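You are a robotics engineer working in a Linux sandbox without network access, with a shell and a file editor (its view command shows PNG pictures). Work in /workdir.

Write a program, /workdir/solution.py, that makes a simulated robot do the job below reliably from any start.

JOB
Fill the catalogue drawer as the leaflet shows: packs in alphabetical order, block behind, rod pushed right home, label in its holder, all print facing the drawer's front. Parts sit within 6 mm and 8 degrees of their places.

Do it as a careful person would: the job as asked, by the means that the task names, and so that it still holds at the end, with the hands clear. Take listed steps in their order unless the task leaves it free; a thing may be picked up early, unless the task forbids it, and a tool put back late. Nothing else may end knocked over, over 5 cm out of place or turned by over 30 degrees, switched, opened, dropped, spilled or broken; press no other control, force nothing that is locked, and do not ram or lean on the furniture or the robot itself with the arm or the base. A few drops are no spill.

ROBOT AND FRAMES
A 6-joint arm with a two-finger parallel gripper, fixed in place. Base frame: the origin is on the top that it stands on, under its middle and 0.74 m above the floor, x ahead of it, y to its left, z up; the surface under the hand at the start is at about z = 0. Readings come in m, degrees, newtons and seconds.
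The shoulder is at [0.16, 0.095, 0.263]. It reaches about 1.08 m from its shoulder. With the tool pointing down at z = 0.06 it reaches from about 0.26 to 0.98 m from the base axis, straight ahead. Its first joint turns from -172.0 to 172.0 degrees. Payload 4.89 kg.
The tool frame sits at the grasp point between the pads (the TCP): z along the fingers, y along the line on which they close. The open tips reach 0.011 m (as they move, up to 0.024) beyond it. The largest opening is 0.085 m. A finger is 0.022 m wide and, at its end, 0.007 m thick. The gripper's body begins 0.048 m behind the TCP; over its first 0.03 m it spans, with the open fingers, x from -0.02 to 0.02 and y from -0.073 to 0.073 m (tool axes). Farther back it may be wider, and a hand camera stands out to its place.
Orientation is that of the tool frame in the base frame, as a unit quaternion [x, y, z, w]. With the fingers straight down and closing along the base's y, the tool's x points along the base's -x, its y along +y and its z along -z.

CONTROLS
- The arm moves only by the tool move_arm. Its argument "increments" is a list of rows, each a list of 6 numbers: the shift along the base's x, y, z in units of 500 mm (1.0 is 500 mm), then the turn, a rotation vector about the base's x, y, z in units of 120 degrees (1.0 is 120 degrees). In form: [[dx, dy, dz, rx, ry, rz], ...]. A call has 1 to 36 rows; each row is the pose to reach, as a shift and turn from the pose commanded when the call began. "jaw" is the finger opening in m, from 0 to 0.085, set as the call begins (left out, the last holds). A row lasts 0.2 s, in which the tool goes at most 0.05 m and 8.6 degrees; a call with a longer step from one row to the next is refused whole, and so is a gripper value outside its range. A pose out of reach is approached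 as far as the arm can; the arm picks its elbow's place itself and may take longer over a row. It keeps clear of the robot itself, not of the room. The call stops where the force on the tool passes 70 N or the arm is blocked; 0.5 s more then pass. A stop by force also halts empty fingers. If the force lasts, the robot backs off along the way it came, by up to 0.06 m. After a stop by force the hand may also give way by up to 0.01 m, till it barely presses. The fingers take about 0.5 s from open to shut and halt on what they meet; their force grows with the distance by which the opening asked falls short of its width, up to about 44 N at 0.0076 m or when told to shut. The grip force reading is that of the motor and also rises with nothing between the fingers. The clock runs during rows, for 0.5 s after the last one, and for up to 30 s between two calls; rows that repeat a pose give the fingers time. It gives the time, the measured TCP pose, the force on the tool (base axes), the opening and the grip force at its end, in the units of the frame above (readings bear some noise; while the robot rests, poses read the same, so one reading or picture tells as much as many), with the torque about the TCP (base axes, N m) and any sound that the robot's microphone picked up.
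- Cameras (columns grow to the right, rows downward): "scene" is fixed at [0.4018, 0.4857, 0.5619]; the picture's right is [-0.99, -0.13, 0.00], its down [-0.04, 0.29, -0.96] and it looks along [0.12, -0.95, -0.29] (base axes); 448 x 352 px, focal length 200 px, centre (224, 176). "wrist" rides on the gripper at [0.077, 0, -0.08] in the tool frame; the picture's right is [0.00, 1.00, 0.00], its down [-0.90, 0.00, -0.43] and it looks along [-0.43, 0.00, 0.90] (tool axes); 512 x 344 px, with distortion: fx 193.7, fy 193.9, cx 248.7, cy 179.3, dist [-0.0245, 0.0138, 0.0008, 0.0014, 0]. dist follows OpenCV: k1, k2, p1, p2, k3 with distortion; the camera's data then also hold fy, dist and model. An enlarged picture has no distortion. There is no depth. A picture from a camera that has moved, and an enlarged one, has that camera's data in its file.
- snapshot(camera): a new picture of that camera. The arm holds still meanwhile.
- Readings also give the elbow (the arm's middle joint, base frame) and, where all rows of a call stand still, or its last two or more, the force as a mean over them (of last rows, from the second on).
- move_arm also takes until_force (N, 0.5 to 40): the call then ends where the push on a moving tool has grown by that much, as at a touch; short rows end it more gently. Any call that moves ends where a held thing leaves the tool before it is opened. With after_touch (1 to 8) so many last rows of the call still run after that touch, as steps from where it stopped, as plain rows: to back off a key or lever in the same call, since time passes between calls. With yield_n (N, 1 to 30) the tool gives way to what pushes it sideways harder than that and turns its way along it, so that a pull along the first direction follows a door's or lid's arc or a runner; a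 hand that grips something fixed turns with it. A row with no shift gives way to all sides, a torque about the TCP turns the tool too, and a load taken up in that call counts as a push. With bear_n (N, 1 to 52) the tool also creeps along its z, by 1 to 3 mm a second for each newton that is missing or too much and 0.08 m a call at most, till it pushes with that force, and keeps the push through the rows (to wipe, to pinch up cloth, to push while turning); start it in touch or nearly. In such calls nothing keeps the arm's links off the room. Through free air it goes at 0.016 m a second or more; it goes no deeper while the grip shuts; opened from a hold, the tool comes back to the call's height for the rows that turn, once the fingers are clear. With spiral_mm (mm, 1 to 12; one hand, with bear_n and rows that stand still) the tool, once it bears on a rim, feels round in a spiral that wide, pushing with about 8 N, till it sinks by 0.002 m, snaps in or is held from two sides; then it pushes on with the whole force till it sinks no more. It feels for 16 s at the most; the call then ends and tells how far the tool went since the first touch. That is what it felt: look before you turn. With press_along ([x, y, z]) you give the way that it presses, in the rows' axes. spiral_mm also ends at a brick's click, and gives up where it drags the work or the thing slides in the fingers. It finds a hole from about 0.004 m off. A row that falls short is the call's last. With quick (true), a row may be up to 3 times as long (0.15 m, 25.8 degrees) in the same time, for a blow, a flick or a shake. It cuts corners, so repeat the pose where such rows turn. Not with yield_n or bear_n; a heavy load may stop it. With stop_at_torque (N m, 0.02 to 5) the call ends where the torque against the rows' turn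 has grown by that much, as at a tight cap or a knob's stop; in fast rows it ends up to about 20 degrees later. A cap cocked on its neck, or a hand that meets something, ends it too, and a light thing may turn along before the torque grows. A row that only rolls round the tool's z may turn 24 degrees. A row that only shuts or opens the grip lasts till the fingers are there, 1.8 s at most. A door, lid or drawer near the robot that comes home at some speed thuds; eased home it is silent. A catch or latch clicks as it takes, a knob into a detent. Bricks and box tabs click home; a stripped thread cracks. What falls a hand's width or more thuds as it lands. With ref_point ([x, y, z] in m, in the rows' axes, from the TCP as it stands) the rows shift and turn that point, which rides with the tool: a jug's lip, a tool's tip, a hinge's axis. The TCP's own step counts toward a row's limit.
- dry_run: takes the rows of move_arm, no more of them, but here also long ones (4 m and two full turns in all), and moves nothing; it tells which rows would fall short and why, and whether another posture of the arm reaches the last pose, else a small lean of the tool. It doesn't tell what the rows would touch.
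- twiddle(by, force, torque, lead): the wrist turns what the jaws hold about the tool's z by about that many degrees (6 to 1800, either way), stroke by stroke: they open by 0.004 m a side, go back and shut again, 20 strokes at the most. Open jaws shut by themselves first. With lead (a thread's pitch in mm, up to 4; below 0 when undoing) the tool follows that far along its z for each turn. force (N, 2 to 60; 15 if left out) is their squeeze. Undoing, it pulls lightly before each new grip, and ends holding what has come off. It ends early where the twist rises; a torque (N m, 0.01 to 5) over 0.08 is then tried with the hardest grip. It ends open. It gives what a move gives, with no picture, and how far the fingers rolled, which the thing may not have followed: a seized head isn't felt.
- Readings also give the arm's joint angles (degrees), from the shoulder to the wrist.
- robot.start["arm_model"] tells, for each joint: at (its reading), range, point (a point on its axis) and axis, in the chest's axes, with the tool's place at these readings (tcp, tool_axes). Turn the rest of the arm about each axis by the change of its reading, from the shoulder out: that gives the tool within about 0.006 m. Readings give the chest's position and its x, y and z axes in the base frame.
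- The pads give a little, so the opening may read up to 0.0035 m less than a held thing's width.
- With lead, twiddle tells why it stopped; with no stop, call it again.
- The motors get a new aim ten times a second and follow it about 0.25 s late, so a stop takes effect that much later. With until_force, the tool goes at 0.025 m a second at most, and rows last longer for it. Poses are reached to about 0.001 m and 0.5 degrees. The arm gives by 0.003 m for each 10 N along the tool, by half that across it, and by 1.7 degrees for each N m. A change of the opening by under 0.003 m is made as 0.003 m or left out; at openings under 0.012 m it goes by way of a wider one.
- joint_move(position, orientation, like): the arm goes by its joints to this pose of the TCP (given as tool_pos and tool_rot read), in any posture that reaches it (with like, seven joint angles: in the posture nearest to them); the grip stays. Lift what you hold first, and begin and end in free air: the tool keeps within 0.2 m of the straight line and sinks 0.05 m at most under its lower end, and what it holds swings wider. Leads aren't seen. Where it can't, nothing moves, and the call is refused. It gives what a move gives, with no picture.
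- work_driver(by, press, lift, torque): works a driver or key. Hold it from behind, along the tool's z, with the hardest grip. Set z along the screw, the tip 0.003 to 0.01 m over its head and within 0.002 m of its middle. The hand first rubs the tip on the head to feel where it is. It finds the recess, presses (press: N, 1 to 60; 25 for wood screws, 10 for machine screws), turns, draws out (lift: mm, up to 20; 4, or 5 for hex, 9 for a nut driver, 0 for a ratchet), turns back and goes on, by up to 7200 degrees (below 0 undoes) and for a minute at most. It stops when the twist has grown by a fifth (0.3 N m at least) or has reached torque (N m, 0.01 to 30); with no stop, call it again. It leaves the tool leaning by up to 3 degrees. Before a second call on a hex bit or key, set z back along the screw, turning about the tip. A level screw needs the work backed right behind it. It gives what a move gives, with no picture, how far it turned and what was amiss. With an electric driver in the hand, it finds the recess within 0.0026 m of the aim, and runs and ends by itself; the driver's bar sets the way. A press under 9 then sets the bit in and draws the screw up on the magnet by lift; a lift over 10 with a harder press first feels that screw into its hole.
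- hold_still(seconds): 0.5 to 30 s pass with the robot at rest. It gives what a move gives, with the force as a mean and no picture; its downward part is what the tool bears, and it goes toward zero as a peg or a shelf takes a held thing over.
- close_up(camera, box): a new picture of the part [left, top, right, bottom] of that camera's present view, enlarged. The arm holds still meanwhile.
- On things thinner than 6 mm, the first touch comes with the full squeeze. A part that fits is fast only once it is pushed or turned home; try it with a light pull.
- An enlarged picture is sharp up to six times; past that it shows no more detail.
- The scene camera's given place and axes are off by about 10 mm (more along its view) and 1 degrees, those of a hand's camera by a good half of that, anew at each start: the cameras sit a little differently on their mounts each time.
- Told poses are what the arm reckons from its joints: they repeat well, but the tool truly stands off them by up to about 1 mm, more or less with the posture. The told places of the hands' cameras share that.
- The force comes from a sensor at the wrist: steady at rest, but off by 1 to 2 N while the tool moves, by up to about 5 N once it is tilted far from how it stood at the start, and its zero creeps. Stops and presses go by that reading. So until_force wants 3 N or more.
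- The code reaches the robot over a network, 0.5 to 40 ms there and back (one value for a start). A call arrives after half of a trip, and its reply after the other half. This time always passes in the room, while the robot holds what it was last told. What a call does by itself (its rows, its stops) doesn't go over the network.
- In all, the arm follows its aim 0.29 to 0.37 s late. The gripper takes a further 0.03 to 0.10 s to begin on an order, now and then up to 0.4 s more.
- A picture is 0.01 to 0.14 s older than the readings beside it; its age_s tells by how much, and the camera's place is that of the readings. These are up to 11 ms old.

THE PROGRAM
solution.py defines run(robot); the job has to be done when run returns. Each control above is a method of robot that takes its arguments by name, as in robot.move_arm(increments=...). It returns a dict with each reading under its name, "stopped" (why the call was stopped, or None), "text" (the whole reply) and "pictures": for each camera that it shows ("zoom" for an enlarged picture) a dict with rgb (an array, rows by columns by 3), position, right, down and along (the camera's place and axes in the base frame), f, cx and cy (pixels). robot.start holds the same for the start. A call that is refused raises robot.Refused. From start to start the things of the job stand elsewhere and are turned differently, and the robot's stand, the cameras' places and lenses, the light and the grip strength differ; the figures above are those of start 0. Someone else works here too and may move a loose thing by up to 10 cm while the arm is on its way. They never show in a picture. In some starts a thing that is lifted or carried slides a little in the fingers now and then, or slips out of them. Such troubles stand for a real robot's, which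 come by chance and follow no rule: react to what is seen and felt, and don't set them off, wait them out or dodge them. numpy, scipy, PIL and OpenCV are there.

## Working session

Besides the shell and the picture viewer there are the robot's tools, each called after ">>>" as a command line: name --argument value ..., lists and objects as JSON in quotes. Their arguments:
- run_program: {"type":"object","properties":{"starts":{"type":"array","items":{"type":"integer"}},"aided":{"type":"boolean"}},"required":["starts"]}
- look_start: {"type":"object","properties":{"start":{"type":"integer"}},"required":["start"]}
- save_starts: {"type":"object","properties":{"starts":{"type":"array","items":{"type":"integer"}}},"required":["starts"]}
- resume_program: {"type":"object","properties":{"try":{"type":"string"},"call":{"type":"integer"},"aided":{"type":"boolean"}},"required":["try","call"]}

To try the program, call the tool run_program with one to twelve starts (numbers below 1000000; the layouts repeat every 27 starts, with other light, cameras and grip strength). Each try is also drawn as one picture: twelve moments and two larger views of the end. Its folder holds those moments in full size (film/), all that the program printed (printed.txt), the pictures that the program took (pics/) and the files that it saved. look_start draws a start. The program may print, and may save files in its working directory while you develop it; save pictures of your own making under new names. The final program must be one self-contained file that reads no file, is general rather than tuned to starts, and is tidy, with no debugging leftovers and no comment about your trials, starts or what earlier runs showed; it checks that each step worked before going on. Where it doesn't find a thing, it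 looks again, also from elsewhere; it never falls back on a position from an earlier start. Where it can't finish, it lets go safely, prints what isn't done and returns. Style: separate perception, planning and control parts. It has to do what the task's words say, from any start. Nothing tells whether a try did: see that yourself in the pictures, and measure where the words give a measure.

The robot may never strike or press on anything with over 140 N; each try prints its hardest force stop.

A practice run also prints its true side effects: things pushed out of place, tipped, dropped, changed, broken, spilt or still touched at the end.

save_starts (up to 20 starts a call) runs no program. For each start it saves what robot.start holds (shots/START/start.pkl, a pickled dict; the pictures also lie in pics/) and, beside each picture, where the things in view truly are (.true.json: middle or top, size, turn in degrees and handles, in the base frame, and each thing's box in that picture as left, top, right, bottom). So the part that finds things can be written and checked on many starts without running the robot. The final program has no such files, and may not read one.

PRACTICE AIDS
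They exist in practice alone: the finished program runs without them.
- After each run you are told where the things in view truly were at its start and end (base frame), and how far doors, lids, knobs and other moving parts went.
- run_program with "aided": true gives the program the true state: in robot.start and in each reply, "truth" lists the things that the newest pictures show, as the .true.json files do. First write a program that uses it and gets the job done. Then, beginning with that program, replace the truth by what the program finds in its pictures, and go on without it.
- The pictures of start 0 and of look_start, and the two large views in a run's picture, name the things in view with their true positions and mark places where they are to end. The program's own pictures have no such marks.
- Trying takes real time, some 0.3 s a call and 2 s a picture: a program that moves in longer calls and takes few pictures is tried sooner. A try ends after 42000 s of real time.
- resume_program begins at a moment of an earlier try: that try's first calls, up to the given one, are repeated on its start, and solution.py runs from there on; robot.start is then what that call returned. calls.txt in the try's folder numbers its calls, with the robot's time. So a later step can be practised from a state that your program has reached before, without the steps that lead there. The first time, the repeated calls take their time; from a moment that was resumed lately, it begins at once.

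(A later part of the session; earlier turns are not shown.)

```bash
cd /workdir && sed -n 1,420p src/f_job.py
```

```text
# ============================================================================
# The job
# ============================================================================

# How far from its place in the drawer a part is looked for, as a twist.
IN_SLOT, IN_HOLDER = (0.004, 0.018, 0, 0, 0, 0.06), (0.008, 0, 0.014, 0, 0.6, 0)


class Hands:
    """Picks things up, carries them and puts them down."""

    def __init__(self, world, planner, arm, scout):
        self.world, self.planner, self.arm, self.scout = world, planner, arm, scout

    def grasp(self, thing, grip, way):
        """Comes down this way and shuts the fingers on the thing."""
        arm, tool = self.arm, thing.pose @ grip.approach
        self.planner.failed_grasps.append(tool)
        arm.move(way[:1], jaw=grip.opening)
        if arm.feel([*way, tool]) and not (grip.thin and apart(arm.pose, tool)[0] < 3 * MM):
            raise Setback(f"the fingers met something on the way to the {thing.name}", thing)
        if grip.thin:
            arm.set_jaw(grip.width + 8 * MM)
            if arm.feel([shift(z=-6 * MM) @ arm.aim], 3, 0.004):
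                grazing = frame(arm.aim[:3, :3], apply(arm.pose, (0, 0, tip_reach(arm.gap) - tip_reach(grip.width))))
                arm.settle(shift(z=0.3 * MM) @ grazing, np.zeros(3), MM * tool[:3, 1])
            arm.set_jaw(grip.width - 2 * MM)
        arm.set_jaw(0)
        log('gripped', thing.name, arm.gap, arm.force, tw(inverse(tool) @ arm.pose))  #DEV
        if not max(0.45 * grip.width, grip.width - 4 * MM) < arm.gap < grip.width + 4 * MM:
            arm.set_jaw(grip.opening)
            raise Setback(f"the fingers missed the {thing.name}", thing)
        self.planner.failed_grasps.pop()

    def take(self, thing, grips, serves):
        """Picks the thing up, just clear of the table. Returns False if none of the grips that serve can be taken."""
        arm, planner = self.arm, self.planner
        for _ in range(4):
            grip = planner.choose_grip(arm.aim, thing, thing.pose, grips, serves)
            if grip is None:
                return False
            planned = thing.pose
            arm.spread()
            arm.go(planner.pick(thing, planned, grip)[0][-1])
            self.scout.confirm(thing)
            if thing.shape.is_sheet and apart(planned, thing.pose)[0] < 5 * MM:
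                thing.pose = planned  # a sheet is measured poorly from its edge
            ways = planner.pick(thing, thing.pose, grip)
            if ways and apart(planned, thing.pose)[1] < 20:
                self.grasp(thing, grip, ways[0][::-1])
                arm.held, arm.grip = thing, grip
                arm.as_taken = arm.in_hand = grip.in_hand(arm.pose, thing.pose)
                arm.move(ways[1][:1], 0.08)
                return True
        raise Setback(f"the {thing.name} cannot be reached", thing)

    def let_go(self, opening):
        self.arm.held = None
        self.arm.set_jaw(opening)

    def set_down(self, spot):
        arm, thing = self.arm, self.arm.held
        empty, loaded = self.planner.pick(thing, spot, arm.grip)
        if self.planner.can_skim(arm.room(), arm.aim, loaded[0]):
            del loaded[1:]
        else:
            arm.go(loaded[-1])
            if thing is not self.world.label:
                self.scout.check_hand()
        arm.feel([*loaded[::-1], spot @ inverse(arm.in_hand)])
        self.let_go(arm.grip.opening)
        thing.pose = spot
        short = max(arm.aim[2, 3] - (spot @ arm.grip.approach)[2, 3], 0)
        arm.move([shift(z=short) @ pose for pose in empty], 0.08)

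    def put_aside(self):
        """Sets what is held down on the nearest free spot."""
        arm, thing = self.arm, self.arm.held
        stances = [shift(z=drop) @ stance for stance in sum(stages(self.world, thing), ())
                   for drop in (0, 0.006, 0.012, 0.018)]
        for spot in self.planner.spots(thing, list(filter(arm.grip.suits, stances))[:1], 0.04):
            if self.planner.pick(thing, spot, arm.grip):
                self.set_down(spot)
                thing.lose()
                return
        raise Setback(f"there is no room for the {thing.name}")

    def drag(self, thing):
        """Draws a thing that no grip can reach into the open, with the shut fingertips on its top."""
        arm, plan = self.arm, self.planner.drag(thing)
        if plan is None:
            raise Setback(f"the {thing.name} cannot be reached", thing)
        way, offset = plan
        arm.go(way[0])
        arm.set_jaw(0)
        arm.feel(way[1:], 4, 0.012)
        log('DRAG', offset * 1000, arm.force)  #DEV
        arm.send([frame(position=offset * share) @ arm.aim for share in np.linspace(0, 1, 20)], bear_n=6)
        arm.move([shift(z=0.03) @ arm.aim], 0.05)

    def fetch(self, thing, grips, course):
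        """Gets the thing into the hand so that it can follow its course, if need be by way of other spots."""
        serves = functools.cache(lambda grip: self.planner.delivers(thing, grip, course))
        for _ in range(5):
            if thing is self.world.label:
                self.scout.check_print()
            if self.take(thing, [grip for grip in grips if grip.suits(thing.pose)], serves):
                return
            detour = self.planner.detour(thing, list(filter(serves, plainest(grips, 12))))
            if detour is None:
                self.drag(thing)
            elif self.take(thing, detour[0], bool):
                self.set_down(detour[1])
            self.scout.locate(thing)
        raise Setback(f"the {thing.name} cannot be picked up where it lies", thing)

    def take_hold(self, thing, grips):
        """Grips a part that sits in the drawer, without lifting it. Returns the grip."""
        arm = self.arm
        for grip in sorted(grips, key=lambda grip: grip.cost + self.planner.travel(arm.aim, thing.pose @ grip.hold)):
            way = self.planner.room(grip.opening, ignore=[thing]).way_out(thing.pose @ grip.approach, -MM)
            if way:
                arm.go(way[-1])
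                self.grasp(thing, grip, way[::-1])
                return grip
        raise Setback(f"the {thing.name} cannot be reached", self.world.drawer)

    def push(self, thing, courses, force):
        """Pushes a part in the drawer to its stop with the shut fingers."""
        arm, poses = self.arm, self.planner.push(thing, courses)
        if poses is None:
            raise Setback(f"the {thing.name} cannot be reached", self.world.drawer)
        arm.go(poses[0])
        arm.set_jaw(0)
        if arm.feel(poses[:-1]):
            raise Setback(f"the fingers met something on the way to the {thing.name}", self.world.drawer)
        arm.feel(poses[-1:], force, 0.008)
        log('pushed', arm.force @ self.world.drawer.pose[:3, :3], tw(inverse(poses[-1]) @ arm.pose))  #DEV
        arm.move(poses[-2::-1], 0.08)

    def feed(self, length, unloaded):
        """Moves the held rod on into the drawer, giving way to what presses it sideways."""
        arm, axes = self.arm, self.world.drawer.pose[:3, :3]
        start, offset = arm.aim, np.zeros(3)
        for offset[1] in np.linspace(0, length, 2 + int(length / 0.014))[1:]:
            stuck = arm.feel([frame(position=axes @ offset) @ start], 7, 0.012)
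            load = (arm.force - unloaded) @ axes
            log('feed', load, offset * 1000)  #DEV
            offset += 0.3 * MM * (load - load.clip(-0.8, 0.8))
            if stuck:
                break

    def slide_drawer(self, spot):
        arm, drawer = self.arm, self.world.drawer
        plan = self.planner.slide(spot)
        if plan is None:
            raise Setback("there is no free way to slide the drawer", drawer)
        grip, poses = plan
        arm.spread()
        arm.go(shift(z=0.09) @ drawer.pose @ grip.approach)
        self.scout.confirm(drawer)
        self.grasp(drawer, grip, [shift(z=0.03) @ drawer.pose @ grip.approach])
        stopped = arm.follow([[pose @ grip.hold for pose in poses[1:]]], 0.025)
        self.world.put(drawer, upright(arm.pose @ inverse(grip.hold)))
        self.let_go(grip.opening)
        arm.move([shift(z=0.09) @ arm.aim], 0.08)
        self.scout.confirm(drawer)
        if stopped:
            raise Setback(stopped, drawer)


class Job:
    """The leaflet's steps. Each checks its result and can be begun again after a setback."""

    def __init__(self, robot):
        self.robot, self.world = robot, World()
        self.planner = Planner(self.world, Kinematics(robot.start))
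        self.arm = Arm(robot, self.planner)
        self.scout = Scout(robot, self.world, self.planner, self.arm)
        self.hands = Hands(self.world, self.planner, self.arm, self.scout)
        self.drawer_home = None

    def make_room(self, is_handy):
        """Slides the drawer to where the arm can work on it."""
        if not is_handy():
            if self.drawer_home is None:
                self.drawer_home = self.world.drawer.pose
            self.hands.slide_drawer(self.planner.handy_spot(is_handy))

    def aimed(self, course):
        """The tool poses at which the held thing follows this course."""
        return [self.world.drawer.pose @ step @ inverse(self.arm.in_hand) for step in course]

    def check_hand(self):
        thing = self.arm.held
        if not self.scout.check_hand():
            self.hands.put_aside()
            raise Setback(f"the {thing.name} sat badly in the fingers", thing)

    def bring(self, thing, grips, course):
        """Holds the thing at the start of its course, and sees that the drawer is there."""
        if self.arm.held is not thing:
            self.make_room(lambda: self.planner.can_deliver(thing, grips, course))
            self.hands.fetch(thing, grips, course)
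        self.arm.go(self.aimed(course)[0])
        self.scout.confirm(self.world.drawer)

    def is_in_slot(self, thing, rank):
        """Near enough for the next part to nudge it home. The block may face either way."""
        distance, angle = apart(thing.pose, self.world.drawer.pose @ slot(rank))
        return distance < (11 if rank else 19) * MM and (angle < 6 or thing is self.world.block and angle > 174)

    def lower(self, poses):
        """Takes the held part down into the drawer, then along its floor. From a wall, it feels for the opening."""
        arm, axes, bottom = self.arm, self.world.drawer.pose[:3, :2], poses[-3]
        for number, offset in enumerate(trials((0, -2.5, 2.5, -5, 5), (0, -1.8), 0.7)):
            aside = frame(position=axes @ offset)
            above = [shift(z=arm.aim[2, 3] + 3 * MM - bottom[2, 3]) @ aside @ bottom] if number else poses[:-3]
            if number:
                arm.move([shift(z=3 * MM) @ arm.aim], 0.02)
            landed = arm.feel([*above, aside @ bottom])
            height = arm.pose[2, 3] - bottom[2, 3]
            log('lowered', offset * 1000, landed, round(height * 1000, 1))  #DEV
            if height < 0.012:
                arm.feel([shift(z=landed * (height + 3 * MM)) @ aside @ pose for pose in poses[-2:]])
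                return
        arm.move([shift(z=poses[0][2, 3] - arm.aim[2, 3]) @ arm.aim], 0.05)
        raise Setback(f"the {arm.held.name} met something on its way in", self.world.drawer)

    def stand_in_drawer(self, rank):
        """Files the pack of this rank, or after the packs the block."""
        arm, world = self.arm, self.world
        thing = [*world.packs, world.block][rank]
        grips, course = (block_grips(), block_course()) if thing is world.block else (pack_grips(), pack_course(rank))
        if arm.held or not self.is_in_slot(thing, rank):
            self.bring(thing, grips, course)
            self.check_hand()
            self.lower(self.aimed(course))
            self.hands.let_go(arm.grip.width + 4 * MM)
            thing.pose = world.drawer.pose @ slot(rank)
            arm.move([arm.aim @ shift(z=-0.035)], 0.03)
        self.scout.view_drawer(apply(slot(rank), thing.shape.middle))
        if self.scout.measure(thing, slot(rank), IN_SLOT) is None or not self.is_in_slot(thing, rank):
            raise Setback(f"the {thing.name} does not stand in its place", thing)
        world.filed.append(thing)

    def start_rod(self):
        """Puts the rod's point through the hole in the front."""
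        arm, rod, drawer = self.arm, self.world.rod, self.world.drawer
        course = rod_course()
        if not arm.held:
            self.make_room(self.planner.can_thread)
        self.bring(rod, rod_grips(), course)
        arm.move(self.aimed(course)[1:2])
        if arm.feel(self.aimed(course)[2:3]):
            raise Setback("the rod met something before the drawer")
        self.check_hand()
        before, axes = self.aimed(course)[3], drawer.pose[:3, :3]
        for across, up in trials((0, -3, 3), (0, -3, 3, -6, 6), 2.5):
            aside = shift(y=across) @ about(shift(z=0.018), turn("y", np.degrees(up / ROD_HALF)))
            arm.settle(before @ aside, apply(arm.in_hand, (ROD_HALF, 0, 0)), -4 * MM * axes[:, 1])
            outside, unloaded = arm.aim, arm.force
            log('settled', tw(inverse(drawer.pose @ course[3]) @ rod.pose))  #DEV
            if self.rod_enters(unloaded):
                self.hands.feed(ROD_STARTED - self.world.rod_depth, unloaded)
                self.hands.let_go(0.014)
                self.world.filed.append(rod)
                arm.move([frame(position=-0.01 * axes[:, 1]) @ arm.aim @ shift(z=-0.03)], 0.03)
                return
            arm.move([outside], 0.02)
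        arm.move(self.aimed(course)[2:3], 0.05)
        self.hands.put_aside()
        raise Setback("the rod does not find the hole", drawer, rod)

    def rod_enters(self, unloaded):
        """Pushes the rod at the front. It is in the hole if it goes on lightly, or holds against a light pull."""
        arm, world, forward = self.arm, self.world, self.world.drawer.pose[:3, 1]
        arm.feel([frame(position=0.012 * forward) @ arm.aim], 3, 0.006)
        log('touch', world.rod_depth * 1000, (arm.force - unloaded) @ world.drawer.pose[:3, :3])  #DEV
        if world.rod_depth < 3.5 * MM:
            return False
        self.hands.feed(0.016 - world.rod_depth, unloaded)
        push = (unloaded - arm.force) @ forward
        arm.move([frame(position=-0.004 * forward) @ arm.aim], 0.01)
        log('pull', (arm.force - unloaded) @ world.drawer.pose[:3, :3])  #DEV
        return push < 2.5 or (arm.force - unloaded) @ forward > 1.2

    def see_rod(self):
        """How far the rod is seen to be in. While most of it is out, it hangs a little."""
        depth = self.world.rod_depth
        self.scout.view_drawer((0, (depth - ROD_HOME) / 2, HOLE_HEIGHT), (0.45 * (depth > 0.13), -0.15, 1))
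        hole = shift(x=ROD_HALF - depth + INNER_FRONT / 2)
        place = rod_at(depth, DROOP * (depth < 0.12))
        if self.scout.measure(self.world.rod, place, [0.025, 0.001, 0, 0, 0, 0.05], hole) is None:
            raise Setback("the rod is not to be seen in its hole", self.world.drawer)
        return self.world.rod_depth

    def thread_rod(self):
        """Holds the rod level by its knob and feeds it through the packs into the block."""
        arm, rod, drawer = self.arm, self.world.rod, self.world.drawer
        depth = self.see_rod()
        if depth > ROD_THREADED - 8 * MM:
            return
        grip = self.hands.take_hold(rod, [grip for grip in knob_grips() if self.planner.delivers(rod, grip, knob_course()[1:])])
        unloaded = arm.force
        arm.move([drawer.pose @ rod_at(depth) @ grip.hold], 0.01)
        self.hands.feed(ROD_THREADED + 2 * MM - depth, unloaded)
        rod.pose = arm.pose @ inverse(grip.hold)
        self.hands.let_go(grip.width + 8 * MM)
        arm.move([frame(position=-0.015 * drawer.pose[:3, 1]) @ arm.aim], 0.03)
        if self.see_rod() < ROD_THREADED - 8 * MM:
            raise Setback("the rod is stuck on its way through the packs")

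    def push_rod(self):
        world = self.world
        self.hands.push(world.rod, push_courses(), 8)
        world.rod.pose = world.drawer.pose @ rod_at(ROD_HOME)
        if self.see_rod() < ROD_HOME - 1.5 * MM:
            raise Setback("the rod is not right home")

    def close_up_packs(self):
        """The rod takes the packs along; moving the block forward brings them back to their places."""
        arm, world, drawer = self.arm, self.world, self.world.drawer
        for slack in np.array([1.5, 2.5, 3.5, 4.5]) * MM:
            self.scout.view_drawer(drawer.shape.middle)
            first, last = (self.scout.measure(world.packs[rank], slot(rank), IN_SLOT) for rank in (0, 4))
            if first is None or last is None:
                raise Setback("the packs are not to be seen in the drawer", drawer)
            if first[1, 3] < 4 * MM:
                return
            world.block.pose = drawer.pose @ slot(4) @ shift(y=last[1, 3] + PACK_THICKNESS)
            grip = self.hands.take_hold(world.block, follower_grips())
            arm.feel([frame(position=-(first[1, 3] + slack) * drawer.pose[:3, 1]) @ arm.aim], 9, 0.004)
            log('closed', arm.force @ drawer.pose[:3, :3], arm.gap)  #DEV
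            self.hands.let_go(grip.opening)
            self.scout.view_drawer(drawer.shape.middle)
            self.push_rod()
        raise Setback("the packs stand too far back")

    def insert_label(self):
        arm, label, drawer = self.arm, self.world.label, self.world.drawer
        course, grips = label_course(), label_grips() if abs(label.pose[2, 1]) < 0.25 else lying_label_grips()
        for back in np.array([0, 0, 1, -1]) * MM:
            self.bring(label, grips, course)
            if self.label_enters([shift(y=back) @ step for step in course]):
                self.hands.let_go(arm.grip.width + 8 * MM)
                self.world.filed.append(label)
                arm.move([shift(z=0.02) @ arm.aim], 0.03)
                return
            arm.move([shift(z=0.025) @ arm.aim], 0.02)
        self.hands.put_aside()
        raise Setback("the label does not go into its holder", drawer, label)

    def label_enters(self, course):
        """Takes the held label along its course by touch. Returns whether it went into the holder."""
        arm, label, axes = self.arm, self.world.label, self.world.drawer.pose[:3, :3]
        arm.move(self.aimed(course)[:1], 0.05)
        if arm.feel(self.aimed(course)[1:2], 3.5, 0.006):
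            arm.in_hand = inverse(arm.pose) @ shift(z=FRONT_HEIGHT - label.pose[2, 3]) @ label.pose
        log('stood', (label.pose[2, 3] - FRONT_HEIGHT) * 1000)  #DEV
        over, dipped, at_back, past_side, level, inside = self.aimed(course)[2:]
        arm.move([shift(z=0.008) @ arm.aim, over], 0.03)
        unloaded = arm.force
        if arm.feel([dipped], 4, 0.012):
            return False
        arm.move([at_back], 0.005)
        arm.creep(past_side, unloaded)
        aside = frame(position=axes[:, 0] * ((arm.pose - past_side)[:3, 3] @ axes[:, 0] + LABEL_OVERRUN))
        log('side', aside[:3, 3] @ axes * 1000, (arm.force - unloaded) @ axes)  #DEV
        arm.feel([aside @ level, aside @ inside], 3, 0.004)
        for reach in np.array([1.5, 2.2, 0]) * MM:
            log('inserted', tw(inverse(self.world.drawer.pose @ course[-1]) @ label.pose), arm.force @ axes)  #DEV
            if apart(arm.pose, aside @ inside)[0] < 0.011:
                arm.feel([aside @ inside], 5, 0.006)
                return apart(arm.pose, aside @ inside)[0] < 0.007 and arm.is_checked(-3 * MM * axes[:, 1], unloaded)
            if reach:
                arm.rub(axes[:, :2], (MM, reach))
        return False

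    def fit_label(self):
        """Puts the label in its holder, and presses it down if it has not slid down by itself."""
        world, label = self.world, self.world.label
        if label not in world.filed:
            self.insert_label()
        for _ in range(3):
            self.scout.view_drawer(apply(LABEL_PLACE, label.shape.middle), (0, -0.6, 1))
            raised = shift(z=0.011) @ LABEL_PLACE
            offset = self.scout.measure(label, raised, IN_HOLDER, frame(position=label.shape.middle))
            if offset is None or apart(offset, np.eye(4))[1] > 10:
                world.filed.remove(label)
                raise Setback("the label does not sit in its holder", label if offset is None else world.drawer)
            if (raised @ offset)[2, 3] < HOLDER_SEAT + 2.5 * MM:
                return
            self.hands.push(label, press_courses(), 8)
        world.filed.remove(label)
        raise Setback("the label does not go down in its holder")

    def restore_drawer(self):
        """Slides the drawer back to where it stood."""
        drawer = self.world.drawer
        if self.drawer_home is not None:
            middle = frame(position=drawer.shape.middle)
            distance, angle = apart(drawer.pose @ middle, self.drawer_home @ middle)
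            if distance > 0.03 or angle > 20:
                self.hands.slide_drawer(self.drawer_home)

    def inspect(self):
        """Looks the filled drawer over, and sets right what has shifted."""
        self.close_up_packs()
        if self.see_rod() < ROD_HOME - 1.5 * MM:
            self.push_rod()
        self.fit_label()

    def withdraw(self):
        """Puts down what is still held and takes the hand clear."""
        if self.arm.held:
            self.hands.put_aside()
        self.arm.rise()
```

```bash
cd /workdir && sed -n 420,480p src/f_job.py; cat src/e_control.py
```

```text
        self.arm.rise()

    def persist(self, step, *needed):
        """Carries a step out; after a setback, finds what is in doubt and tries again."""
        in_doubt = []
        for attempts_left in range(15, -1, -1):
            try:
                while in_doubt := in_doubt or [thing for thing in needed if thing.pose is None]:
                    if in_doubt[0] not in self.world.filed and in_doubt[0] is not self.arm.held:
                        self.scout.locate(in_doubt[0])
                    del in_doubt[0]
                return step()
            except Setback as setback:
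                in_doubt += [thing for thing in setback.in_doubt if thing not in in_doubt]
                if not attempts_left:
                    raise
            except (ArithmeticError, LookupError, TypeError, ValueError, cv2.error) as error:
                import traceback; log('Error', traceback.format_exc())  #DEV
                in_doubt = [thing for thing in (*needed, self.world.drawer) if thing.pose is not None]
                if not attempts_left:
                    raise Setback(f"what was seen made no sense ({error})") from error

    def steps(self):
        """What is to be done, in order: its name, how, and the things that it needs."""
        world = self.world
        return [("finding the things", self.scout.survey),
                ("calibrating the camera", self.scout.calibrate),
                ("looking at the parts", self.scout.take_stock),
                *[(f"filing the {thing.name}", functools.partial(self.stand_in_drawer, rank), thing)
                  for rank, thing in enumerate([*world.packs, world.block])],
                ("starting the rod", self.start_rod, world.rod),
                ("threading the rod", self.thread_rod),
                ("pushing the rod home", self.push_rod),
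                ("closing up the packs", self.close_up_packs),
                ("fitting the label", self.fit_label, world.label),
                ("putting the drawer back", self.restore_drawer),
                ("the last check", self.inspect, world.label)]

    def run(self):
        left = self.steps()
        try:
            while left:
                self.persist(*left[0][1:])
                del left[0]
            print("The drawer is filled.")
        except Setback as setback:
            print(f"Gave up because {setback}. Not done: {', '.join(step[0] for step in left)}.")
        try:
            self.persist(self.withdraw)
        except Setback as setback:
            print(f"The hand could not be cleared because {setback}.")


def run(robot):
    Job(robot).run()


# ============================================================================
# Control
# ============================================================================

def paced(poses, speed):
    """Rows that run through the poses, in runs short enough for one call that start and end gently."""
    lengths = np.array([apart(*pair) for pair in zip(poses, poses[1:])]) / (0.2 * speed, 7.5)
    clock = np.r_[0, np.cumsum(lengths.max(1) + 1e-9)]
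    runs = int(max(clock[-1] / 32, lengths[:, 1].sum() / 21)) + 1
    count = int(np.ceil(clock[-1] / runs)) + 2
    paces = np.minimum(np.minimum(np.arange(1, count + 1), np.arange(count, 0, -1)), 3)
    for run_ in range(runs):
        places = np.interp((run_ + np.cumsum(paces) / paces.sum()) * clock[-1] / runs, clock, range(len(poses)))
        yield [blend(poses[int(place)], poses[min(int(place) + 1, len(poses) - 1)], place % 1) for place in places]


class Arm:
    """Sends the robot its moves, and keeps the pose last commanded and the last readings."""

    def __init__(self, robot, planner):
        self.robot, self.planner = robot, planner
        self.held = self.grip = self.as_taken = self.in_hand = None
        self.read(robot.start)
        self.aim = self.pose

    def read(self, reply):
        self.pose = frame(Rotation.from_quat(reply["tool_rot"]).as_matrix(), reply["tool_pos"])
        self.gap, self.force = reply["finger_gap"], np.array(reply["force"])
        if self.held:
            self.held.pose = self.pose @ self.in_hand

    def increments(self, rows):
        """The rows as the robot takes them; the rotation vector runs on past a half turn."""
        increments, last = [], np.zeros(3)
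        for row in rows:
            vector = Rotation.from_matrix(row[:3, :3] @ self.aim[:3, :3].T).as_rotvec(degrees=True)
            last = min(vector, vector - 360 * unit(vector), key=lambda choice: np.linalg.norm(choice - last))
            increments.append(np.r_[(row[:3, 3] - self.aim[:3, 3]) / 0.5, last / 120].tolist())
        return increments

    def can_run(self, route):
        """Asks the robot whether it can take this route without meeting itself."""
        rows = route[::-(1 + len(route) // 30)][::-1]
        try:
            return "would fall short" not in self.robot.dry_run(increments=self.increments(rows))["text"]
        except self.robot.Refused:
            return False

    def send(self, rows, **options):
        """One call of the robot. Returns why it was stopped, or None."""
        try:
            reply = self.robot.move_arm(increments=self.increments(rows), **options)
        except self.robot.Refused as refusal:
            raise Setback(f"a move was refused ({refusal})") from refusal
        self.read(reply)
        if "bear_n" in options or reply["stopped"] and "measured" in reply["stopped"]:
            self.aim = self.pose
        elif reply["stopped"]:
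            passed = [blend(first, second, share) for first, second in zip([self.aim, *rows], rows)
                      for share in np.linspace(0, 1, 12)]
            self.aim = min(passed, key=lambda pose: apart(pose, self.pose)[0])
        else:
            self.aim = rows[-1]
        distance, angle = apart(self.aim, self.pose)
        if distance > 3 * MM or angle > 3:
            log('SHORT', round(distance, 4), round(angle, 1), self.planner.kinematics.joints(self.aim, False), reply['joint angles'], reply['text'][:300].replace(chr(10), '|'))  #DEV
            if np.linalg.norm(self.force) < 6:
                self.aim = self.pose
            return reply["stopped"] or "the arm fell short"
        return reply["stopped"]

    def follow(self, legs, speed, **options):
        """Runs through each leg, a list of poses, without a halt. Returns why it was stopped, or None."""
        calls, last = [[]], self.aim
        for leg in legs:
            for rows in paced([last, *leg], speed):
                if calls[-1] and (len(calls[-1]) + len(rows) > 36 or apart(calls[-1][0], rows[-1])[1] > 60):
                    calls.append([])
                calls[-1] += rows
            last = leg[-1]
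        for rows in calls:
            stopped = self.send(rows, **options)
            if self.held and self.gap < 0.45 * self.grip.width:
                lost, self.held = self.held, None
                lost.lose()
                raise Setback(f"the {lost.name} slipped out of the fingers", lost)
            if stopped:
                return stopped
        return None

    def move(self, poses, speed=0.22, **options):
        """Along straight lines from pose to pose."""
        stopped = self.follow([[pose] for pose in poses], speed, **options)
        if stopped:
            raise Setback(stopped)

    def feel(self, poses, force=5, speed=0.025):
        """Moves slowly. Returns whether something was touched on the way."""
        return bool(self.follow([[pose] for pose in poses], speed, until_force=force))

    def creep(self, pose, unloaded):
        """Goes toward a pose in small steps, reading the force at rest. Returns whether more than friction held it up."""
        start, way = self.aim, unit((pose - self.aim)[:3, 3])
        for share in np.linspace(0, 1, 2 + int(apart(start, pose)[0] / (0.7 * MM)))[1:]:
            self.send([blend(start, pose, share)] * 2)
            load = unloaded - self.force
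            log('creep', round((self.pose - start)[:3, 3] @ way * 1000, 1), round(load @ way, 1), round(np.linalg.norm(np.cross(load, way)), 1))  #DEV
            if load @ way > 1.4 + 0.55 * np.linalg.norm(np.cross(load, way)):
                return True
        return False

    def is_checked(self, offset, unloaded):
        """Tries lightly whether something keeps the hand from going this way, and comes back."""
        start = self.aim
        checked = self.creep(frame(position=offset) @ start, unloaded)
        self.move([start], 0.01)
        return checked

    def rub(self, axes, reaches):
        """Bears down lightly and slides about in a figure of eight, this far along these two axes."""
        rows = [frame(position=axes @ (np.sin([2 * angle, angle]) * reaches)) @ self.aim
                for angle in np.linspace(0, 2 * np.pi, 21)[1:]]
        self.send(rows, bear_n=3, press_along=[0, 0, -1])

    def set_jaw(self, opening):
        self.send([self.aim] * 3, jaw=float(np.clip(opening, 0, OPEN)))

    def room(self):
        return self.planner.room(self.gap, self.held, self.in_hand)

    def rise(self):
        """Up to cruising height."""
        room = self.room()
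        lack = CRUISE - room.lowest(self.aim)
        if lack > 0.004:
            margin = min(room.clearance(self.aim), 0) - 2 * MM
            self.move(room.way_out(self.aim, margin) or [shift(z=lack) @ self.aim], 0.08)

    def spread(self):
        """Opens empty fingers fully, clear of the table, so that they leave the view free."""
        if not self.held and self.gap < OPEN - 0.005:
            self.rise()
            self.set_jaw(OPEN)

    def go(self, *poses):
        """To the first of these poses at cruising height to which there is a free way."""
        self.rise()
        routes = (route for pose in poses for route in itertools.islice(self.room().routes(self.aim, pose), 12))
        first = next(routes, None)
        if first is None:
            raise Setback("the arm finds no free way")
        route = next(filter(self.can_run, itertools.chain([first], routes)), first)
        stopped = self.follow([route], 0.22)
        if stopped:
            raise Setback(stopped)
        if len(route) > 6:
            self.aim = blend(self.aim, self.pose, 0.25)

    def settle(self, pose, point, backing):
        """Brings a point of the tool frame closely to its place, coming from the backing side each time."""
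        aim = pose
        for _ in range(5):
            self.move([frame(position=backing) @ aim, aim], 0.02)
            miss = apply(pose, point) - apply(self.pose, point)
            miss -= unit(backing) * (miss @ unit(backing))
            if np.linalg.norm(miss) < 0.3 * MM:
                break
            aim = frame(position=0.9 * miss) @ aim


class Scout:
    """Points the hand camera at things and keeps their poses in the world up to date."""

    def __init__(self, robot, world, planner, arm):
        self.robot, self.world, self.planner, self.arm = robot, world, planner, arm
        self.lens = Lens(robot.start["pictures"]["wrist"], arm.pose)
        self.wide, self.fingers = [], None

    def shoot(self, points=None):
        """The camera's whole view, or a close-up that holds these points."""
        if points is None:
            picture = self.robot.snapshot(camera="wrist")["pictures"]["wrist"]
        else:
            box = self.lens.window(self.arm.pose, points)
            picture = self.robot.close_up(camera="wrist", box=box)["pictures"]["zoom"]
        shot = Shot(picture, self.lens, self.arm.pose, self.arm.gap)
        self.lens.mounts.append(inverse(shot.tool) @ shot.told)
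        return shot

    def look(self, thing, target, **wishes):
        """Brings the camera to a place from which it sees this point of the thing."""
        self.arm.spread()
        target = np.maximum(target, (-np.inf, -np.inf, 0.025))
        screens = [solid for solid in self.world.solids(self.arm.held, *self.world.with_(thing))
                   if not hidden(target[None], target + MM * UP, [solid])[0]]
        views = self.planner.views(self.arm.room(), self.arm.aim, self.lens.mount, target, screens, **wishes)
        self.arm.go(*itertools.islice(views, 8))

    def face(self, thing, pose, focus=None, **wishes):
        """A close-up of the thing, thought to have this pose, from a place chosen for it."""
        if thing.shape.is_sheet:
            wishes = {"wanted": UP - 0.55 * pose[:3, 1] * (1, 1, 0), "distance": 0.25}
        self.look(thing, apply(pose, thing.shape.middle if focus is None else focus), **wishes)
        return self.shoot(apply(pose, thing.shape.corners))

    def surround(self, thing, place):
        """Close-ups from three sides of a place where the thing may lie."""
        shots = []
        for heading in (60, 180, 300):
            self.look(thing, place, wanted=(turn("z", heading) @ turn("y", 28))[:3, 2])
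            shots.append(self.shoot(place + max(thing.shape.radius + 0.02, 0.07) * np.vstack([np.eye(3), -np.eye(3)])))
        return shots

    def sweep(self, offset=0):
        """Wide pictures of the whole table."""
        headings = np.arange(-78, 79 - offset, 26) + offset
        self.wide = []
        for heading in headings[::-1] if self.arm.pose[1, 3] > 0 else headings:
            with contextlib.suppress(Setback):
                self.arm.go(*self.planner.lookouts(heading))
            self.wide.append(self.shoot())

    def survey(self):
        """Finds the larger things, and roughly the camera's place on the hand."""
        world = self.world
        larger = (world.drawer, world.leaflet, *world.packs, world.block)
        for thing in larger:
            thing.pose = None
        self.sweep()
        self.lens.learn_table(self.wide)
        self.fingers = self.shoot(apply(self.arm.pose, [(0, y, z) for y in (-0.062, 0.062) for z in (-0.02, 0.012)]))
        calibrate_on_fingers(self.fingers)
        for thing in larger:
            thing.pose = next(iter(find(self.wide, thing, world, thing.stances)), None)
            if world.drawer.pose is None:
                raise Setback("the drawer is not to be found")
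        self.locate(world.drawer)

    def calibrate(self):
        """Finds the camera's true place on the hand from four views of the drawer."""
        drawer = self.world.drawer
        heading = bearing(-self.arm.pose[:3, 0])
        shots = [self.face(drawer, drawer.pose, heading=heading + spin, distance=distance)
                 for spin, distance in ((0, 0.21), (100, 0.4), (180, 0.21), (280, 0.4))]
        pose = calibrate_on_thing(self.fingers, shots, drawer.shape, drawer.pose, self.world.solids(drawer))
        if pose is None:
            raise Setback("the drawer did not stay in its place while it was looked at", drawer)
        drawer.pose = pose

    def take_stock(self):
        """Looks closely at each loose thing; the small ones are found only now."""
        for thing in self.world.loose:
            if not self.is_there(thing):
                thing.pose = None
                self.seek(thing, thing.stances)
        for thing in (*self.world.packs, self.world.block):
            if thing.pose is None:
                self.hunt(thing)
        self.world.mark_table()

    def adopt(self, thing, shots, poses, enough, tolerance=0):
        """Takes the best of these poses for the thing's own, if the shots bear it out."""
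        shape, solids = self.world.figure(thing)
        fits = [(likeness(shots, shape, pose @ half, solids, tolerance), pose @ half) for pose in poses
                for half in (np.eye(4), *thing.lookalikes) if self.world.is_plausible(thing, pose @ half)]
        score, pose = max(fits, key=lambda fit: fit[0], default=(0, None))
        DEV['fits'] = fits  #DEV
        if score <= enough or is_mistaken(shots, thing, pose, solids):
            return False
        self.world.put(thing, pose)
        return True

    def accept(self, thing, shot, found, enough, tolerance=0):
        """The same for what a search of one shot has found."""
        shape, solids = self.world.figure(thing)
        found = sorted(found, key=lambda entry: not self.world.is_plausible(thing, entry[1]))
        poses = [refine([shot], shape, pose, pivot, [0.003, 0.003, 0.0008 * shape.radius, 0.0005, 0.0005, 0.03], solids)
                 for _, pose, pivot in found[:3]]
        return self.adopt(thing, [shot], poses, enough, tolerance)

    def track(self, thing, shot=None):
        """Looks from here whether the thing is still about where it was; if so, updates its pose."""
        shot = shot or self.shoot(apply(thing.pose, thing.shape.corners))
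        shape, solids = self.world.figure(thing)
        found = search([shot], shape, [(thing.pose, level_pivot(shape, thing.pose))], on_table(0.014, 8), solids)
        return self.accept(thing, shot, found, thing.enough - 0.1, 0.3 * MM * shape.is_sheet)

    def confirm(self, thing, shot=None):
        if not self.track(thing, shot):
            raise Setback(f"the {thing.name} is not where it was", thing)

    def is_there(self, thing):
        """Goes to see whether the thing is about where it is thought to be."""
        with contextlib.suppress(Setback):
            return thing.pose is not None and self.track(thing, self.face(thing, thing.pose))
        return False

    def seek(self, thing, stances):
        """Looks closely at each place where the wide pictures may show the thing."""
        world = self.world
        shape, solids = world.figure(thing)
        likely = find(self.wide, thing, world, stances)[:4]
        if thing.holder and thing.holder.pose is not None:
            likely[:0] = [thing.holder.pose @ turn("z", side) @ thing.stances[0] for side in (0, 180)[:1 + shape.is_sheet]]
        for pose in likely:
            with contextlib.suppress(Setback):
                shot, place = self.face(thing, pose), apply(pose, thing.shape.middle)
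                found = search_round([shot], shape, place, stances, solids)
                if self.accept(thing, shot, found, thing.enough - 0.03) and self.verify(thing):
                    return True
        return False

    def verify(self, thing):
        """One view does not tell whether a loose thing lies level; more views do."""
        return not thing.slants or thing.is_in_holder or self.study(thing, thing.middle)

    def study(self, thing, place, caution=0.1):
        """Sees from three sides whether the thing rests as it was thought to, or else lies askew near this place."""
        shots, (shape, solids), thought = self.surround(thing, place), self.world.figure(thing), thing.pose
        enough = thing.enough + 0.1
        if thought is not None and self.adopt(thing, shots, fit_freely(shots, shape, [thought], solids), enough, MM):
            low, high = (np.sort(apply(pose, shape.points)[:, 2]) for pose in (thought, thing.pose))
            if (high - low).max() < 2.5 * MM and apart(thought, thing.pose)[1] < 90:
                thing.pose = thought
            return True
        thing.pose = None
        place = colour_centre(shots, thing, self.world, place)
        log('askew at', place * 1000)  #DEV
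        return self.adopt(thing, shots, search_askew(shots, shape, place, thing.slants, solids), enough + caution, MM)

    def hunt(self, thing):
        """Looks for a thing that is gone: nearby, then all over the table. Returns whether it was found."""
        world = self.world
        unlike = [other for other in world.things if other is not world.leaflet and thing.marks[0] not in other.marks]
        if thing.lost_at is not None:
            self.look(thing, thing.lost_at, distance=0.35)
        self.wide = [self.shoot()]
        for offset, count, caution in ((None, 2, 0.1), (13, 3, 0.1), (0, 3, 0)):
            if offset is not None:
                self.sweep(offset)
            if self.seek(thing, thing.stances + thing.fallen):
                return True
            for place in colour_peaks(self.wide, thing, world, 0.05, world.solids(*unlike), count * bool(thing.slants)):
                with contextlib.suppress(Setback):
                    if self.study(thing, place, caution):
                        return True
        return False

    def locate(self, thing):
        """Finds the thing anew, and those that have moved with it or that it has struck."""
        if thing.pose is not None:
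            thing.lost_at = thing.middle * (1, 1, 0)
            if self.is_there(thing) and self.verify(thing):
                return
        if thing is not self.world.drawer:
            thing.pose = None
        gone = [thing]
        for other in self.world.loose_near(thing.lost_at) if thing.lost_at is not None else ():
            if not self.is_there(other):
                other.lose()
                gone.insert(0 if other is thing.holder else len(gone), other)
        if thing not in [other for other in gone if self.hunt(other)]:
            raise Setback(f"the {thing.name} is not to be found", thing)

    def check_hand(self):
        """Measures how the held thing sits between the pads. Returns whether it was recognised there."""
        arm, thing = self.arm, self.arm.held
        points = apply(arm.as_taken, thing.shape.points)
        parts, slips, least = [points[:, 0] > -0.02], PART_SLIPS, 0
        if thing is self.world.rod:
            parts, slips, least = [side * thing.shape.points[:, 0] > 0.075 for side in (1, -1)], ROD_SLIPS, 3.5 * MM
        shots = [self.shoot(apply(arm.pose, points[part])) for part in parts]
        in_hand, score = fit_in_hand(shots, thing.shape, arm.as_taken, slips)
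        DEV['hand'] = score, shots, in_hand  #DEV
        if score < 0.21:
            return False
        arm.in_hand = in_hand if np.abs(apply(in_hand, thing.shape.points) - points).max() > least else arm.as_taken
        thing.pose = arm.pose @ arm.in_hand
        return True

    def check_print(self):
        """Sets the label's pose so that its printed side is where it is seen, or else underneath."""
        label = self.world.label
        for side in (label.pose, label.pose @ turn("z", 180)):
            shot = self.face(label, side)
            self.track(label, shot)
            poses = [label.pose @ half for half in (np.eye(4), *half_turns(LABEL_HEIGHT))]
            for pose in poses:
                if stripe_shows(shot, pose):
                    label.pose = pose
                    return
        label.pose = max(poses, key=lambda pose: pose[2, 1])
        if label.pose[2, 1] < 0.2:
            raise Setback("the label's print is not to be seen", label)

    def view_drawer(self, focus, wanted=UP):
        """Looks at this point of the drawer from the wanted side, both in the drawer's frame."""
        drawer = self.world.drawer
        self.confirm(drawer, self.face(drawer, drawer.pose, focus, wanted=drawer.pose[:3, :3] @ wanted))

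    def measure(self, thing, place, spans, pivot=np.eye(4)):
        """From here: how the thing stands against its place in the drawer, or None if it is not near there."""
        expected, solids = self.world.drawer.pose @ place, self.world.solids(thing)
        shot = self.shoot(apply(expected, thing.shape.corners))
        pose = search([shot], thing.shape, [(expected, pivot)], spans, solids, steps=8)[0][1]
        pose = refine([shot], thing.shape, pose, pivot, np.array(spans) / 3 + 1e-4, solids)
        log('measure', thing.name, round(likeness([shot], thing.shape, pose, solids), 2), tw(inverse(expected) @ pose), rel(thing.name)); draw(shot, [(thing.shape, pose)], 'in', solids)  #DEV
        if likeness([shot], thing.shape, pose, solids) < 0.2:
            return None
        thing.pose = pose
        return inverse(expected) @ pose
```

```bash
cd /workdir && cat src/a_head.py; grep -n "def label_course" -A32 src/d_plan.py
```

```text
"""Fill a catalogue drawer: five card packs, the follower block, the rod, the label.

Parts of this file: geometry, shapes, perception, planning, control, the job.
Lengths are in metres and angles in degrees; a pose is a 4 x 4 matrix.
"""
import contextlib
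import copy
import functools
import itertools

import cv2
import numpy as np
from scipy.spatial import ConvexHull
from scipy.spatial.transform import Rotation

MM = 0.001
UP = np.array([0.0, 0.0, 1.0])


class Setback(Exception):
    """A step did not work; it may be tried again once the things in doubt have been found anew."""

    def __init__(self, reason, *in_doubt):
        super().__init__(reason)
        self.in_doubt = in_doubt


# ============================================================================
# Geometry
# ============================================================================

def frame(rotation=None, position=(0.0, 0.0, 0.0)):
    pose = np.eye(4)
    if rotation is not None:
        pose[:3, :3] = rotation
    pose[:3, 3] = position
    return pose


def shift(x=0.0, y=0.0, z=0.0):
    return frame(position=(x, y, z))


def turn(axis, degrees):
    i, j = {"x": (1, 2), "y": (2, 0), "z": (0, 1)}[axis]
    c, s = np.cos(np.radians(degrees)), np.sin(np.radians(degrees))
    pose = np.eye(4)
    pose[i, i], pose[i, j], pose[j, i], pose[j, j] = c, -s, s, c
    return pose


def inverse(pose):
    return np.linalg.inv(pose)


def apply(pose, points):
    return np.asarray(points) @ pose[:3, :3].T + pose[:3, 3]


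def from_twist(twist):
    """Pose of a shift (m) and a rotation vector (radians)."""
    return frame(cv2.Rodrigues(np.array(twist[3:], float))[0], twist[:3])


def to_twist(pose):
    return np.r_[pose[:3, 3], Rotation.from_matrix(pose[:3, :3]).as_rotvec()]


def adjoint(pose):
    """Carries a small twist from the pose's own frame to its parent's."""
    rotation = pose[:3, :3]
    lever = np.cross(np.eye(3), pose[:3, 3]) @ rotation
    return np.block([[rotation, lever], [np.zeros((3, 3)), rotation]])


def apart(first, second):
    """Distance and angle between two poses."""
    chord = np.linalg.norm(first[:3, :3] - second[:3, :3]) / np.sqrt(8)
    return np.linalg.norm(first[:3, 3] - second[:3, 3]), 2 * np.degrees(np.arcsin(min(chord, 1.0)))


def blend(first, second, share):
    twist = to_twist(inverse(first) @ second)
    return first @ from_twist(twist * share)


def bearing(vector):
    return np.degrees(np.arctan2(vector[1], vector[0]))


def wrap(degrees):
    return (degrees + 180.0) % 360.0 - 180.0


def unit(vector):
    return np.asarray(vector) / (np.linalg.norm(vector, axis=-1, keepdims=True) + 1e-12)


def about(pivot, move):
    """The move, carried out in the pivot's frame."""
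    return pivot @ move @ inverse(pivot)


def upright(pose):
    """The pose set level on the table."""
    return shift(*pose[:2, 3]) @ turn("z", bearing(pose[:3, 0]))


DOWN = turn("y", 180)


class Boxes:
    """Solid boxes, given as pairs of a pose and the (low, high) corners of boxes in it."""

    def __init__(self, solids):
        self.backs = np.array([inverse(pose @ frame(position=box.mean(0))) for pose, boxes in solids for box in boxes])
        self.halves = np.vstack([(boxes[:, 1] - boxes[:, 0]) / 2 for _, boxes in solids])

    def distances(self, points):
        """From each point to the nearest box; below zero inside it."""
        beyond = np.abs(self.backs[:, :3, :3] @ points.T + self.backs[:, :3, 3:]) - self.halves[..., None]
        return (np.sqrt((beyond.clip(0) ** 2).sum(1)) + beyond.max(1).clip(None, 0)).min(0)
348:def label_course():
349-    """The label is first stood on the front's top, which shows where its lower edge is. Then it dips one
350-    corner into the holder, runs along to the holder's side, turns level about that corner and goes down."""
351-    dipped = LABEL_PLACE @ about(shift(x=LABEL_WIDTH / 2), turn("y", 11))
352-    return [*(shift(0, INNER_FRONT / 2, FRONT_HEIGHT + up) for up in (0.028, -0.005)),
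353-            *(shift(x * MM, y * MM, up * MM) @ dipped for x, y, up in
354-              ((-9, -2.5, 42), (-9, -2.5, 25.5), (-9, 1.3, 25.5), (LABEL_OVERRUN / MM, 1.3, 25.5))),
355-            *(shift(0, -0.4 * MM, up * MM) @ LABEL_PLACE for up in (25.5, 12.5))]
356-
357-
358-def press_courses():
359-    """Tool poses that press the label down with the shut fingertips."""
360-    return [[shift(0, -0.006, HOLDER_SEAT + LABEL_HEIGHT + up) @ turn("z", heading) @ DOWN @ shift(z=-tip_reach(0))
361-             for up in (0.035, 0.0005)] for heading in (0, 180, 90, 270)]
362-
363-
364-def push_courses():
365-    """Tool poses that push the knob with the shut fingertips' edge; the hand leans back to pass under the pull."""
366-    edges = [turn("x", 25) @ shift(y=-11 * MM) @ turn("z", heading) @ DOWN @ shift(z=-tip_reach(0)) for heading in (-90, 90)]
367-    return [[shift(0, inserted - 2 * ROD_HALF, HOLE_HEIGHT - 0.5 * MM) @ edge
368-             for inserted in (ROD_THREADED - 0.012, ROD_HOME + 4 * MM)] for edge in edges]
369-
370-
371-def trials(across, other, weight):
372-    """Pairs of offsets (given in mm) at which to feel for an opening, the likeliest first."""
373-    return np.array(sorted(itertools.product(across, other), key=lambda pair: np.hypot(weight * pair[0], pair[1]))) * MM
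374-
375-
376-class Planner:
377-    """Chooses views, grips and places that the arm can take."""
378-
379-    def __init__(self, world, kinematics):
380-        self.world, self.kinematics = world, kinematics
```

```bash
cd /workdir && cat runs/072_start195/printed.txt | cut -c1-200 | head -80; grep -n "LABEL_\|HOLDER" src/b_shapes.py src/d_plan.py | head -40
```

```text
The drawer is filled.
src/b_shapes.py:72:HOLE_HEIGHT, HOLDER_SEAT, HOLDER_MIDDLE = 17 * MM, 65 * MM, -1.85 * MM
src/b_shapes.py:73:ROD_HALF, KNOB_LENGTH, LABEL_WIDTH, LABEL_HEIGHT = 97 * MM, 18 * MM, 58 * MM, 32 * MM
src/b_shapes.py:276:                           (FACE_DOWN, np.eye(4), half_turns(LABEL_HEIGHT)[0]), ALL_SLANTS)
src/d_plan.py:228:    return [Grip(seat, 2 * MM, (10 - abs(tilt) / 10) * MM, tilt, roll, foot=(0, LABEL_HEIGHT))
src/d_plan.py:229:            for seat in sides(0, LABEL_HEIGHT) for tilt in tilts for roll in (0, 4, -4, 8, -8)
src/d_plan.py:230:            ] + [Grip(seat, LABEL_WIDTH, (10 - abs(tilt) / 10) * MM, tilt, spare=0.012, cost=7)
src/d_plan.py:231:                 for seat in sides(0, LABEL_HEIGHT, (90, 270)) for tilt in (*tilts, 42, -42)]
src/d_plan.py:254:    return [Grip(shift(z=LABEL_HEIGHT / 2) @ turn("x", face) @ seat @ shift(x=-4 * MM * np.sign(tilt)), width,
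src/d_plan.py:256:            for face in (90, -90) for seat in sides(0, 0, (90, 270) if width == LABEL_WIDTH else (0, 180))
src/d_plan.py:262:    return [grip for grip in edge_grips(LABEL_WIDTH, (35, -35, 44, -44, 52, -52)) if grip.hold[1, 2] > 0 > grip.hold[2, 2]]
src/d_plan.py:269:        return edge_grips(LABEL_WIDTH, (*slants[1:], 52, -52)) + edge_grips(LABEL_HEIGHT, slants[1:5]) + [
src/d_plan.py:270:            Grip(half @ seat, 2 * MM, 8 * MM, tilt) for half in (np.eye(4), half_turns(LABEL_HEIGHT)[0])
src/d_plan.py:271:            for seat in sides(0, LABEL_HEIGHT) for tilt in slants[:3]]
src/d_plan.py:303:        return (FACE_UP,), (toppling, toppling @ half_turns(LABEL_HEIGHT)[1]), (FACE_DOWN,)
src/d_plan.py:322:LABEL_PLACE = shift(0, HOLDER_MIDDLE, HOLDER_SEAT)
src/d_plan.py:323:LABEL_OVERRUN = 7 * MM  # how far past its place the label may go in feeling for the holder's side
src/d_plan.py:351:    dipped = LABEL_PLACE @ about(shift(x=LABEL_WIDTH / 2), turn("y", 11))
src/d_plan.py:354:              ((-9, -2.5, 42), (-9, -2.5, 25.5), (-9, 1.3, 25.5), (LABEL_OVERRUN / MM, 1.3, 25.5))),
src/d_plan.py:355:            *(shift(0, -0.4 * MM, up * MM) @ LABEL_PLACE for up in (25.5, 12.5))]
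src/d_plan.py:360:    return [[shift(0, -0.006, HOLDER_SEAT + LABEL_HEIGHT + up) @ turn("z", heading) @ DOWN @ shift(z=-tip_reach(0))
```

```bash
cd /workdir && sed -n 1,140p src/b_shapes.py
```

```text
# ============================================================================
# Shapes. Drawn in millimetres: x is the long side, print faces -y, z is up.
# ============================================================================

class Shape:
    """Solid boxes, outline points and coloured surface spots of a rigid thing."""

    def __init__(self, spacing):
        self.spacing = spacing
        self.solids = np.zeros((0, 2, 3))
        self.points, self.tangents = np.zeros((0, 3)), np.zeros((0, 3))
        self.radii, self.glossy = np.zeros(0), np.zeros(0, bool)
        self.spots, self.materials, self.is_sheet = np.zeros((0, 3)), [], False

    def line(self, start, end, radii=(0, 0), glossy=False, spacing=None):
        start, end = np.array(start, float), np.array(end, float)
        count = max(1, round(np.linalg.norm(end - start) / (spacing or self.spacing)))
        share = (np.arange(count) + 0.5) / count
        self.points = np.vstack([self.points, (start + np.outer(share, end - start)) * MM])
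        self.tangents = np.vstack([self.tangents, np.tile(unit(end - start), (count, 1))])
        self.radii = np.r_[self.radii, (radii[0] + share * (radii[1] - radii[0])) * MM]
        self.glossy = np.r_[self.glossy, np.full(count, glossy)]

    def path(self, *corners, **style):
        for start, end in zip(corners, corners[1:]):
            self.line(start, end, **style)

    def solid(self, xs, ys, zs):
        self.solids = np.vstack([self.solids, [np.sort(np.array([xs, ys, zs], float)).T * MM]])
        return self

    def box(self, xs, ys, zs, **style):
        self.solid(xs, ys, zs)
        for i, j in itertools.product((0, 1), repeat=2):
            self.line((xs[0], ys[i], zs[j]), (xs[1], ys[i], zs[j]), **style)
            self.line((xs[i], ys[0], zs[j]), (xs[i], ys[1], zs[j]), **style)
            self.line((xs[i], ys[j], zs[0]), (xs[i], ys[j], zs[1]), **style)

    def ring(self, y, z, radius, count=10):
        angles = np.linspace(0, 2 * np.pi, count + 1)
        radius /= np.cos(np.pi / count)
        self.path(*[(radius * np.cos(a), y, z + radius * np.sin(a)) for a in angles], spacing=4 * radius)

    def barrel(self, start, end, first, last, spacing=None):
        """Both flanks of a round brass piece with these radii at its ends."""
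        for side in (-1, 1):
            self.line(start, end, (side * first, side * last), True, spacing)

    def paint(self, material, xs, ys, zs):
        spots = np.array(list(itertools.product(xs, ys, zs))) * MM
        self.spots = np.vstack([self.spots, spots])
        self.materials += [material] * len(spots)

    @property
    def corners(self):
        return np.array(list(itertools.product(*zip(self.solids[:, 0].min(0), self.solids[:, 1].max(0)))))

    @property
    def middle(self):
        return self.corners.mean(0)

    @property
    def radius(self):
        return np.linalg.norm(self.corners[0] - self.middle)


PACK_COLOURS = ("red", "yellow", "green", "blue", "purple")  # A-D, E-H, I-M, N-R, S-Z
PACK_THICKNESS, PACK_HEIGHT, BLOCK_HEIGHT = 24 * MM, 76 * MM, 96 * MM
FLOOR, INNER_FRONT, INNER_BACK, FRONT_HEIGHT = 6 * MM, 18 * MM, 169.3 * MM, 96 * MM
HOLE_HEIGHT, HOLDER_SEAT, HOLDER_MIDDLE = 17 * MM, 65 * MM, -1.85 * MM
ROD_HALF, KNOB_LENGTH, LABEL_WIDTH, LABEL_HEIGHT = 97 * MM, 18 * MM, 58 * MM, 32 * MM


def tab_place(rank):
    """The tab on the front cover steps to the right with the pack's rank in the alphabet."""
    return (25 * rank - 50) * MM


def pack_shape(rank):
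    shape, colour, tab = Shape(4), PACK_COLOURS[rank], tab_place(rank) / MM
    shape.box((-62.5, 62.5), (-12, 12), (0, 76))
    shape.solid((tab - 12.4, tab + 12.4), (-12, -9.8), (75, 92))
    for y in (-12, -9.8):
        shape.path((tab - 12.4, y, 76), (tab - 12.4, y, 92), (tab + 12.4, y, 92), (tab + 12.4, y, 76))
    for side in (-1, 1):
        y = side * 10.5
        shape.path((-62.5, y, 0), (-62.5, y, 76), (62.5, y, 76), (62.5, y, 0))
        shape.ring(side * 12, 11, 4, 8)
    for z in (27, 31):
        shape.path((-62.6, -12, z), (62.6, -12, z), (62.6, 12, z), (-62.6, 12, z), (-62.6, -12, z), spacing=8)
    shape.path((-27.7, -12, 38.7), (27.7, -12, 38.7), (27.7, -12, 68.8), (-27.7, -12, 68.8), (-27.7, -12, 38.7))
    shape.paint("cards", range(-56, 57, 14), (-4, 4), [76])
    shape.paint("cards", (-62.5, 62.5), [0], (15, 45, 65))
    shape.paint(colour, (-55, -40, 40, 55), (-12, 12), (15, 42, 55, 68))
    shape.paint(colour, (-24, 24), [12], (43, 50, 57, 64))
    shape.paint("paper", (-24, 24), [-12], (43, 50, 57, 64))
    shape.paint(colour, (tab - 6, tab + 6), [-9.8], (81, 87))
    return shape


def block_shape():
    shape = Shape(4)
    shape.box((-62.5, 62.5), (-12, 12), (0, 52))
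    shape.box((-15.8, 15.8), (-8.6, 8.6), (52, 95.6), glossy=True)
    shape.paint("walnut", (-55, -42, -28, 28, 42, 55), (-5, 5), [52])
    shape.paint("walnut", range(-54, 55, 27), (-12, 12), (20, 42))
    shape.paint("brass", (-9, 0, 9), [0], [96])
    shape.paint("brass", (-8, 8), (-9, 9), (62, 74, 86))
    shape.paint("brass", (-16, 16), [0], (62, 74, 86))
    return shape


def drawer_shape():
    """The origin is at the foot of the front's outer face."""
    shape = Shape(6)
    shape.box((-76, 76), (0, 18), (0, 96), spacing=4)
    shape.box((-65, 65), (169.3, 177.3), (0, 58))
    shape.solid((-66, 66), (17, 170), (0, 5.5))
    shape.path((-65, 18, 5.5), (65, 18, 5.5), (65, 169.3, 5.5), (-65, 169.3, 5.5), (-65, 18, 5.5), spacing=12)
    shape.box((-30, 30), (-5.4, 0), (61, 65))
    for side in (-1, 1):
        shape.box((side * 65, side * 72), (18, 177.3), (0, 58))
        shape.box((side * 30, side * 34), (-5.4, 0), (65, 95), spacing=4)
        shape.box((side * 25, side * 30), (-5.4, -3.7), (65, 94))
    shape.solid((-8, 8), (-22, -12), (40, 56))
    shape.ring(-19, 48, 10, 12)
    shape.ring(-0.2, 17, 7, 12)
    shape.ring(-0.2, 17, 3.15, 8)
    shape.paint("front", range(-66, 67, 12), [9], [96])
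    shape.paint("front", (-64, -48, 48, 64), [0], (25, 50, 75))
    shape.paint("front", (-50, -20, 20, 50), [18], (65, 85))
    shape.paint("oak", (-68.5, 68.5), range(30, 170, 25), [58])
    shape.paint("oak", range(-50, 51, 25), [173.3], [58])
    shape.paint("oak", (-35, 0, 35), (55, 95, 135), [6])
    shape.paint("brass", (-3, 3), [-17], [57.5])
    return shape
```

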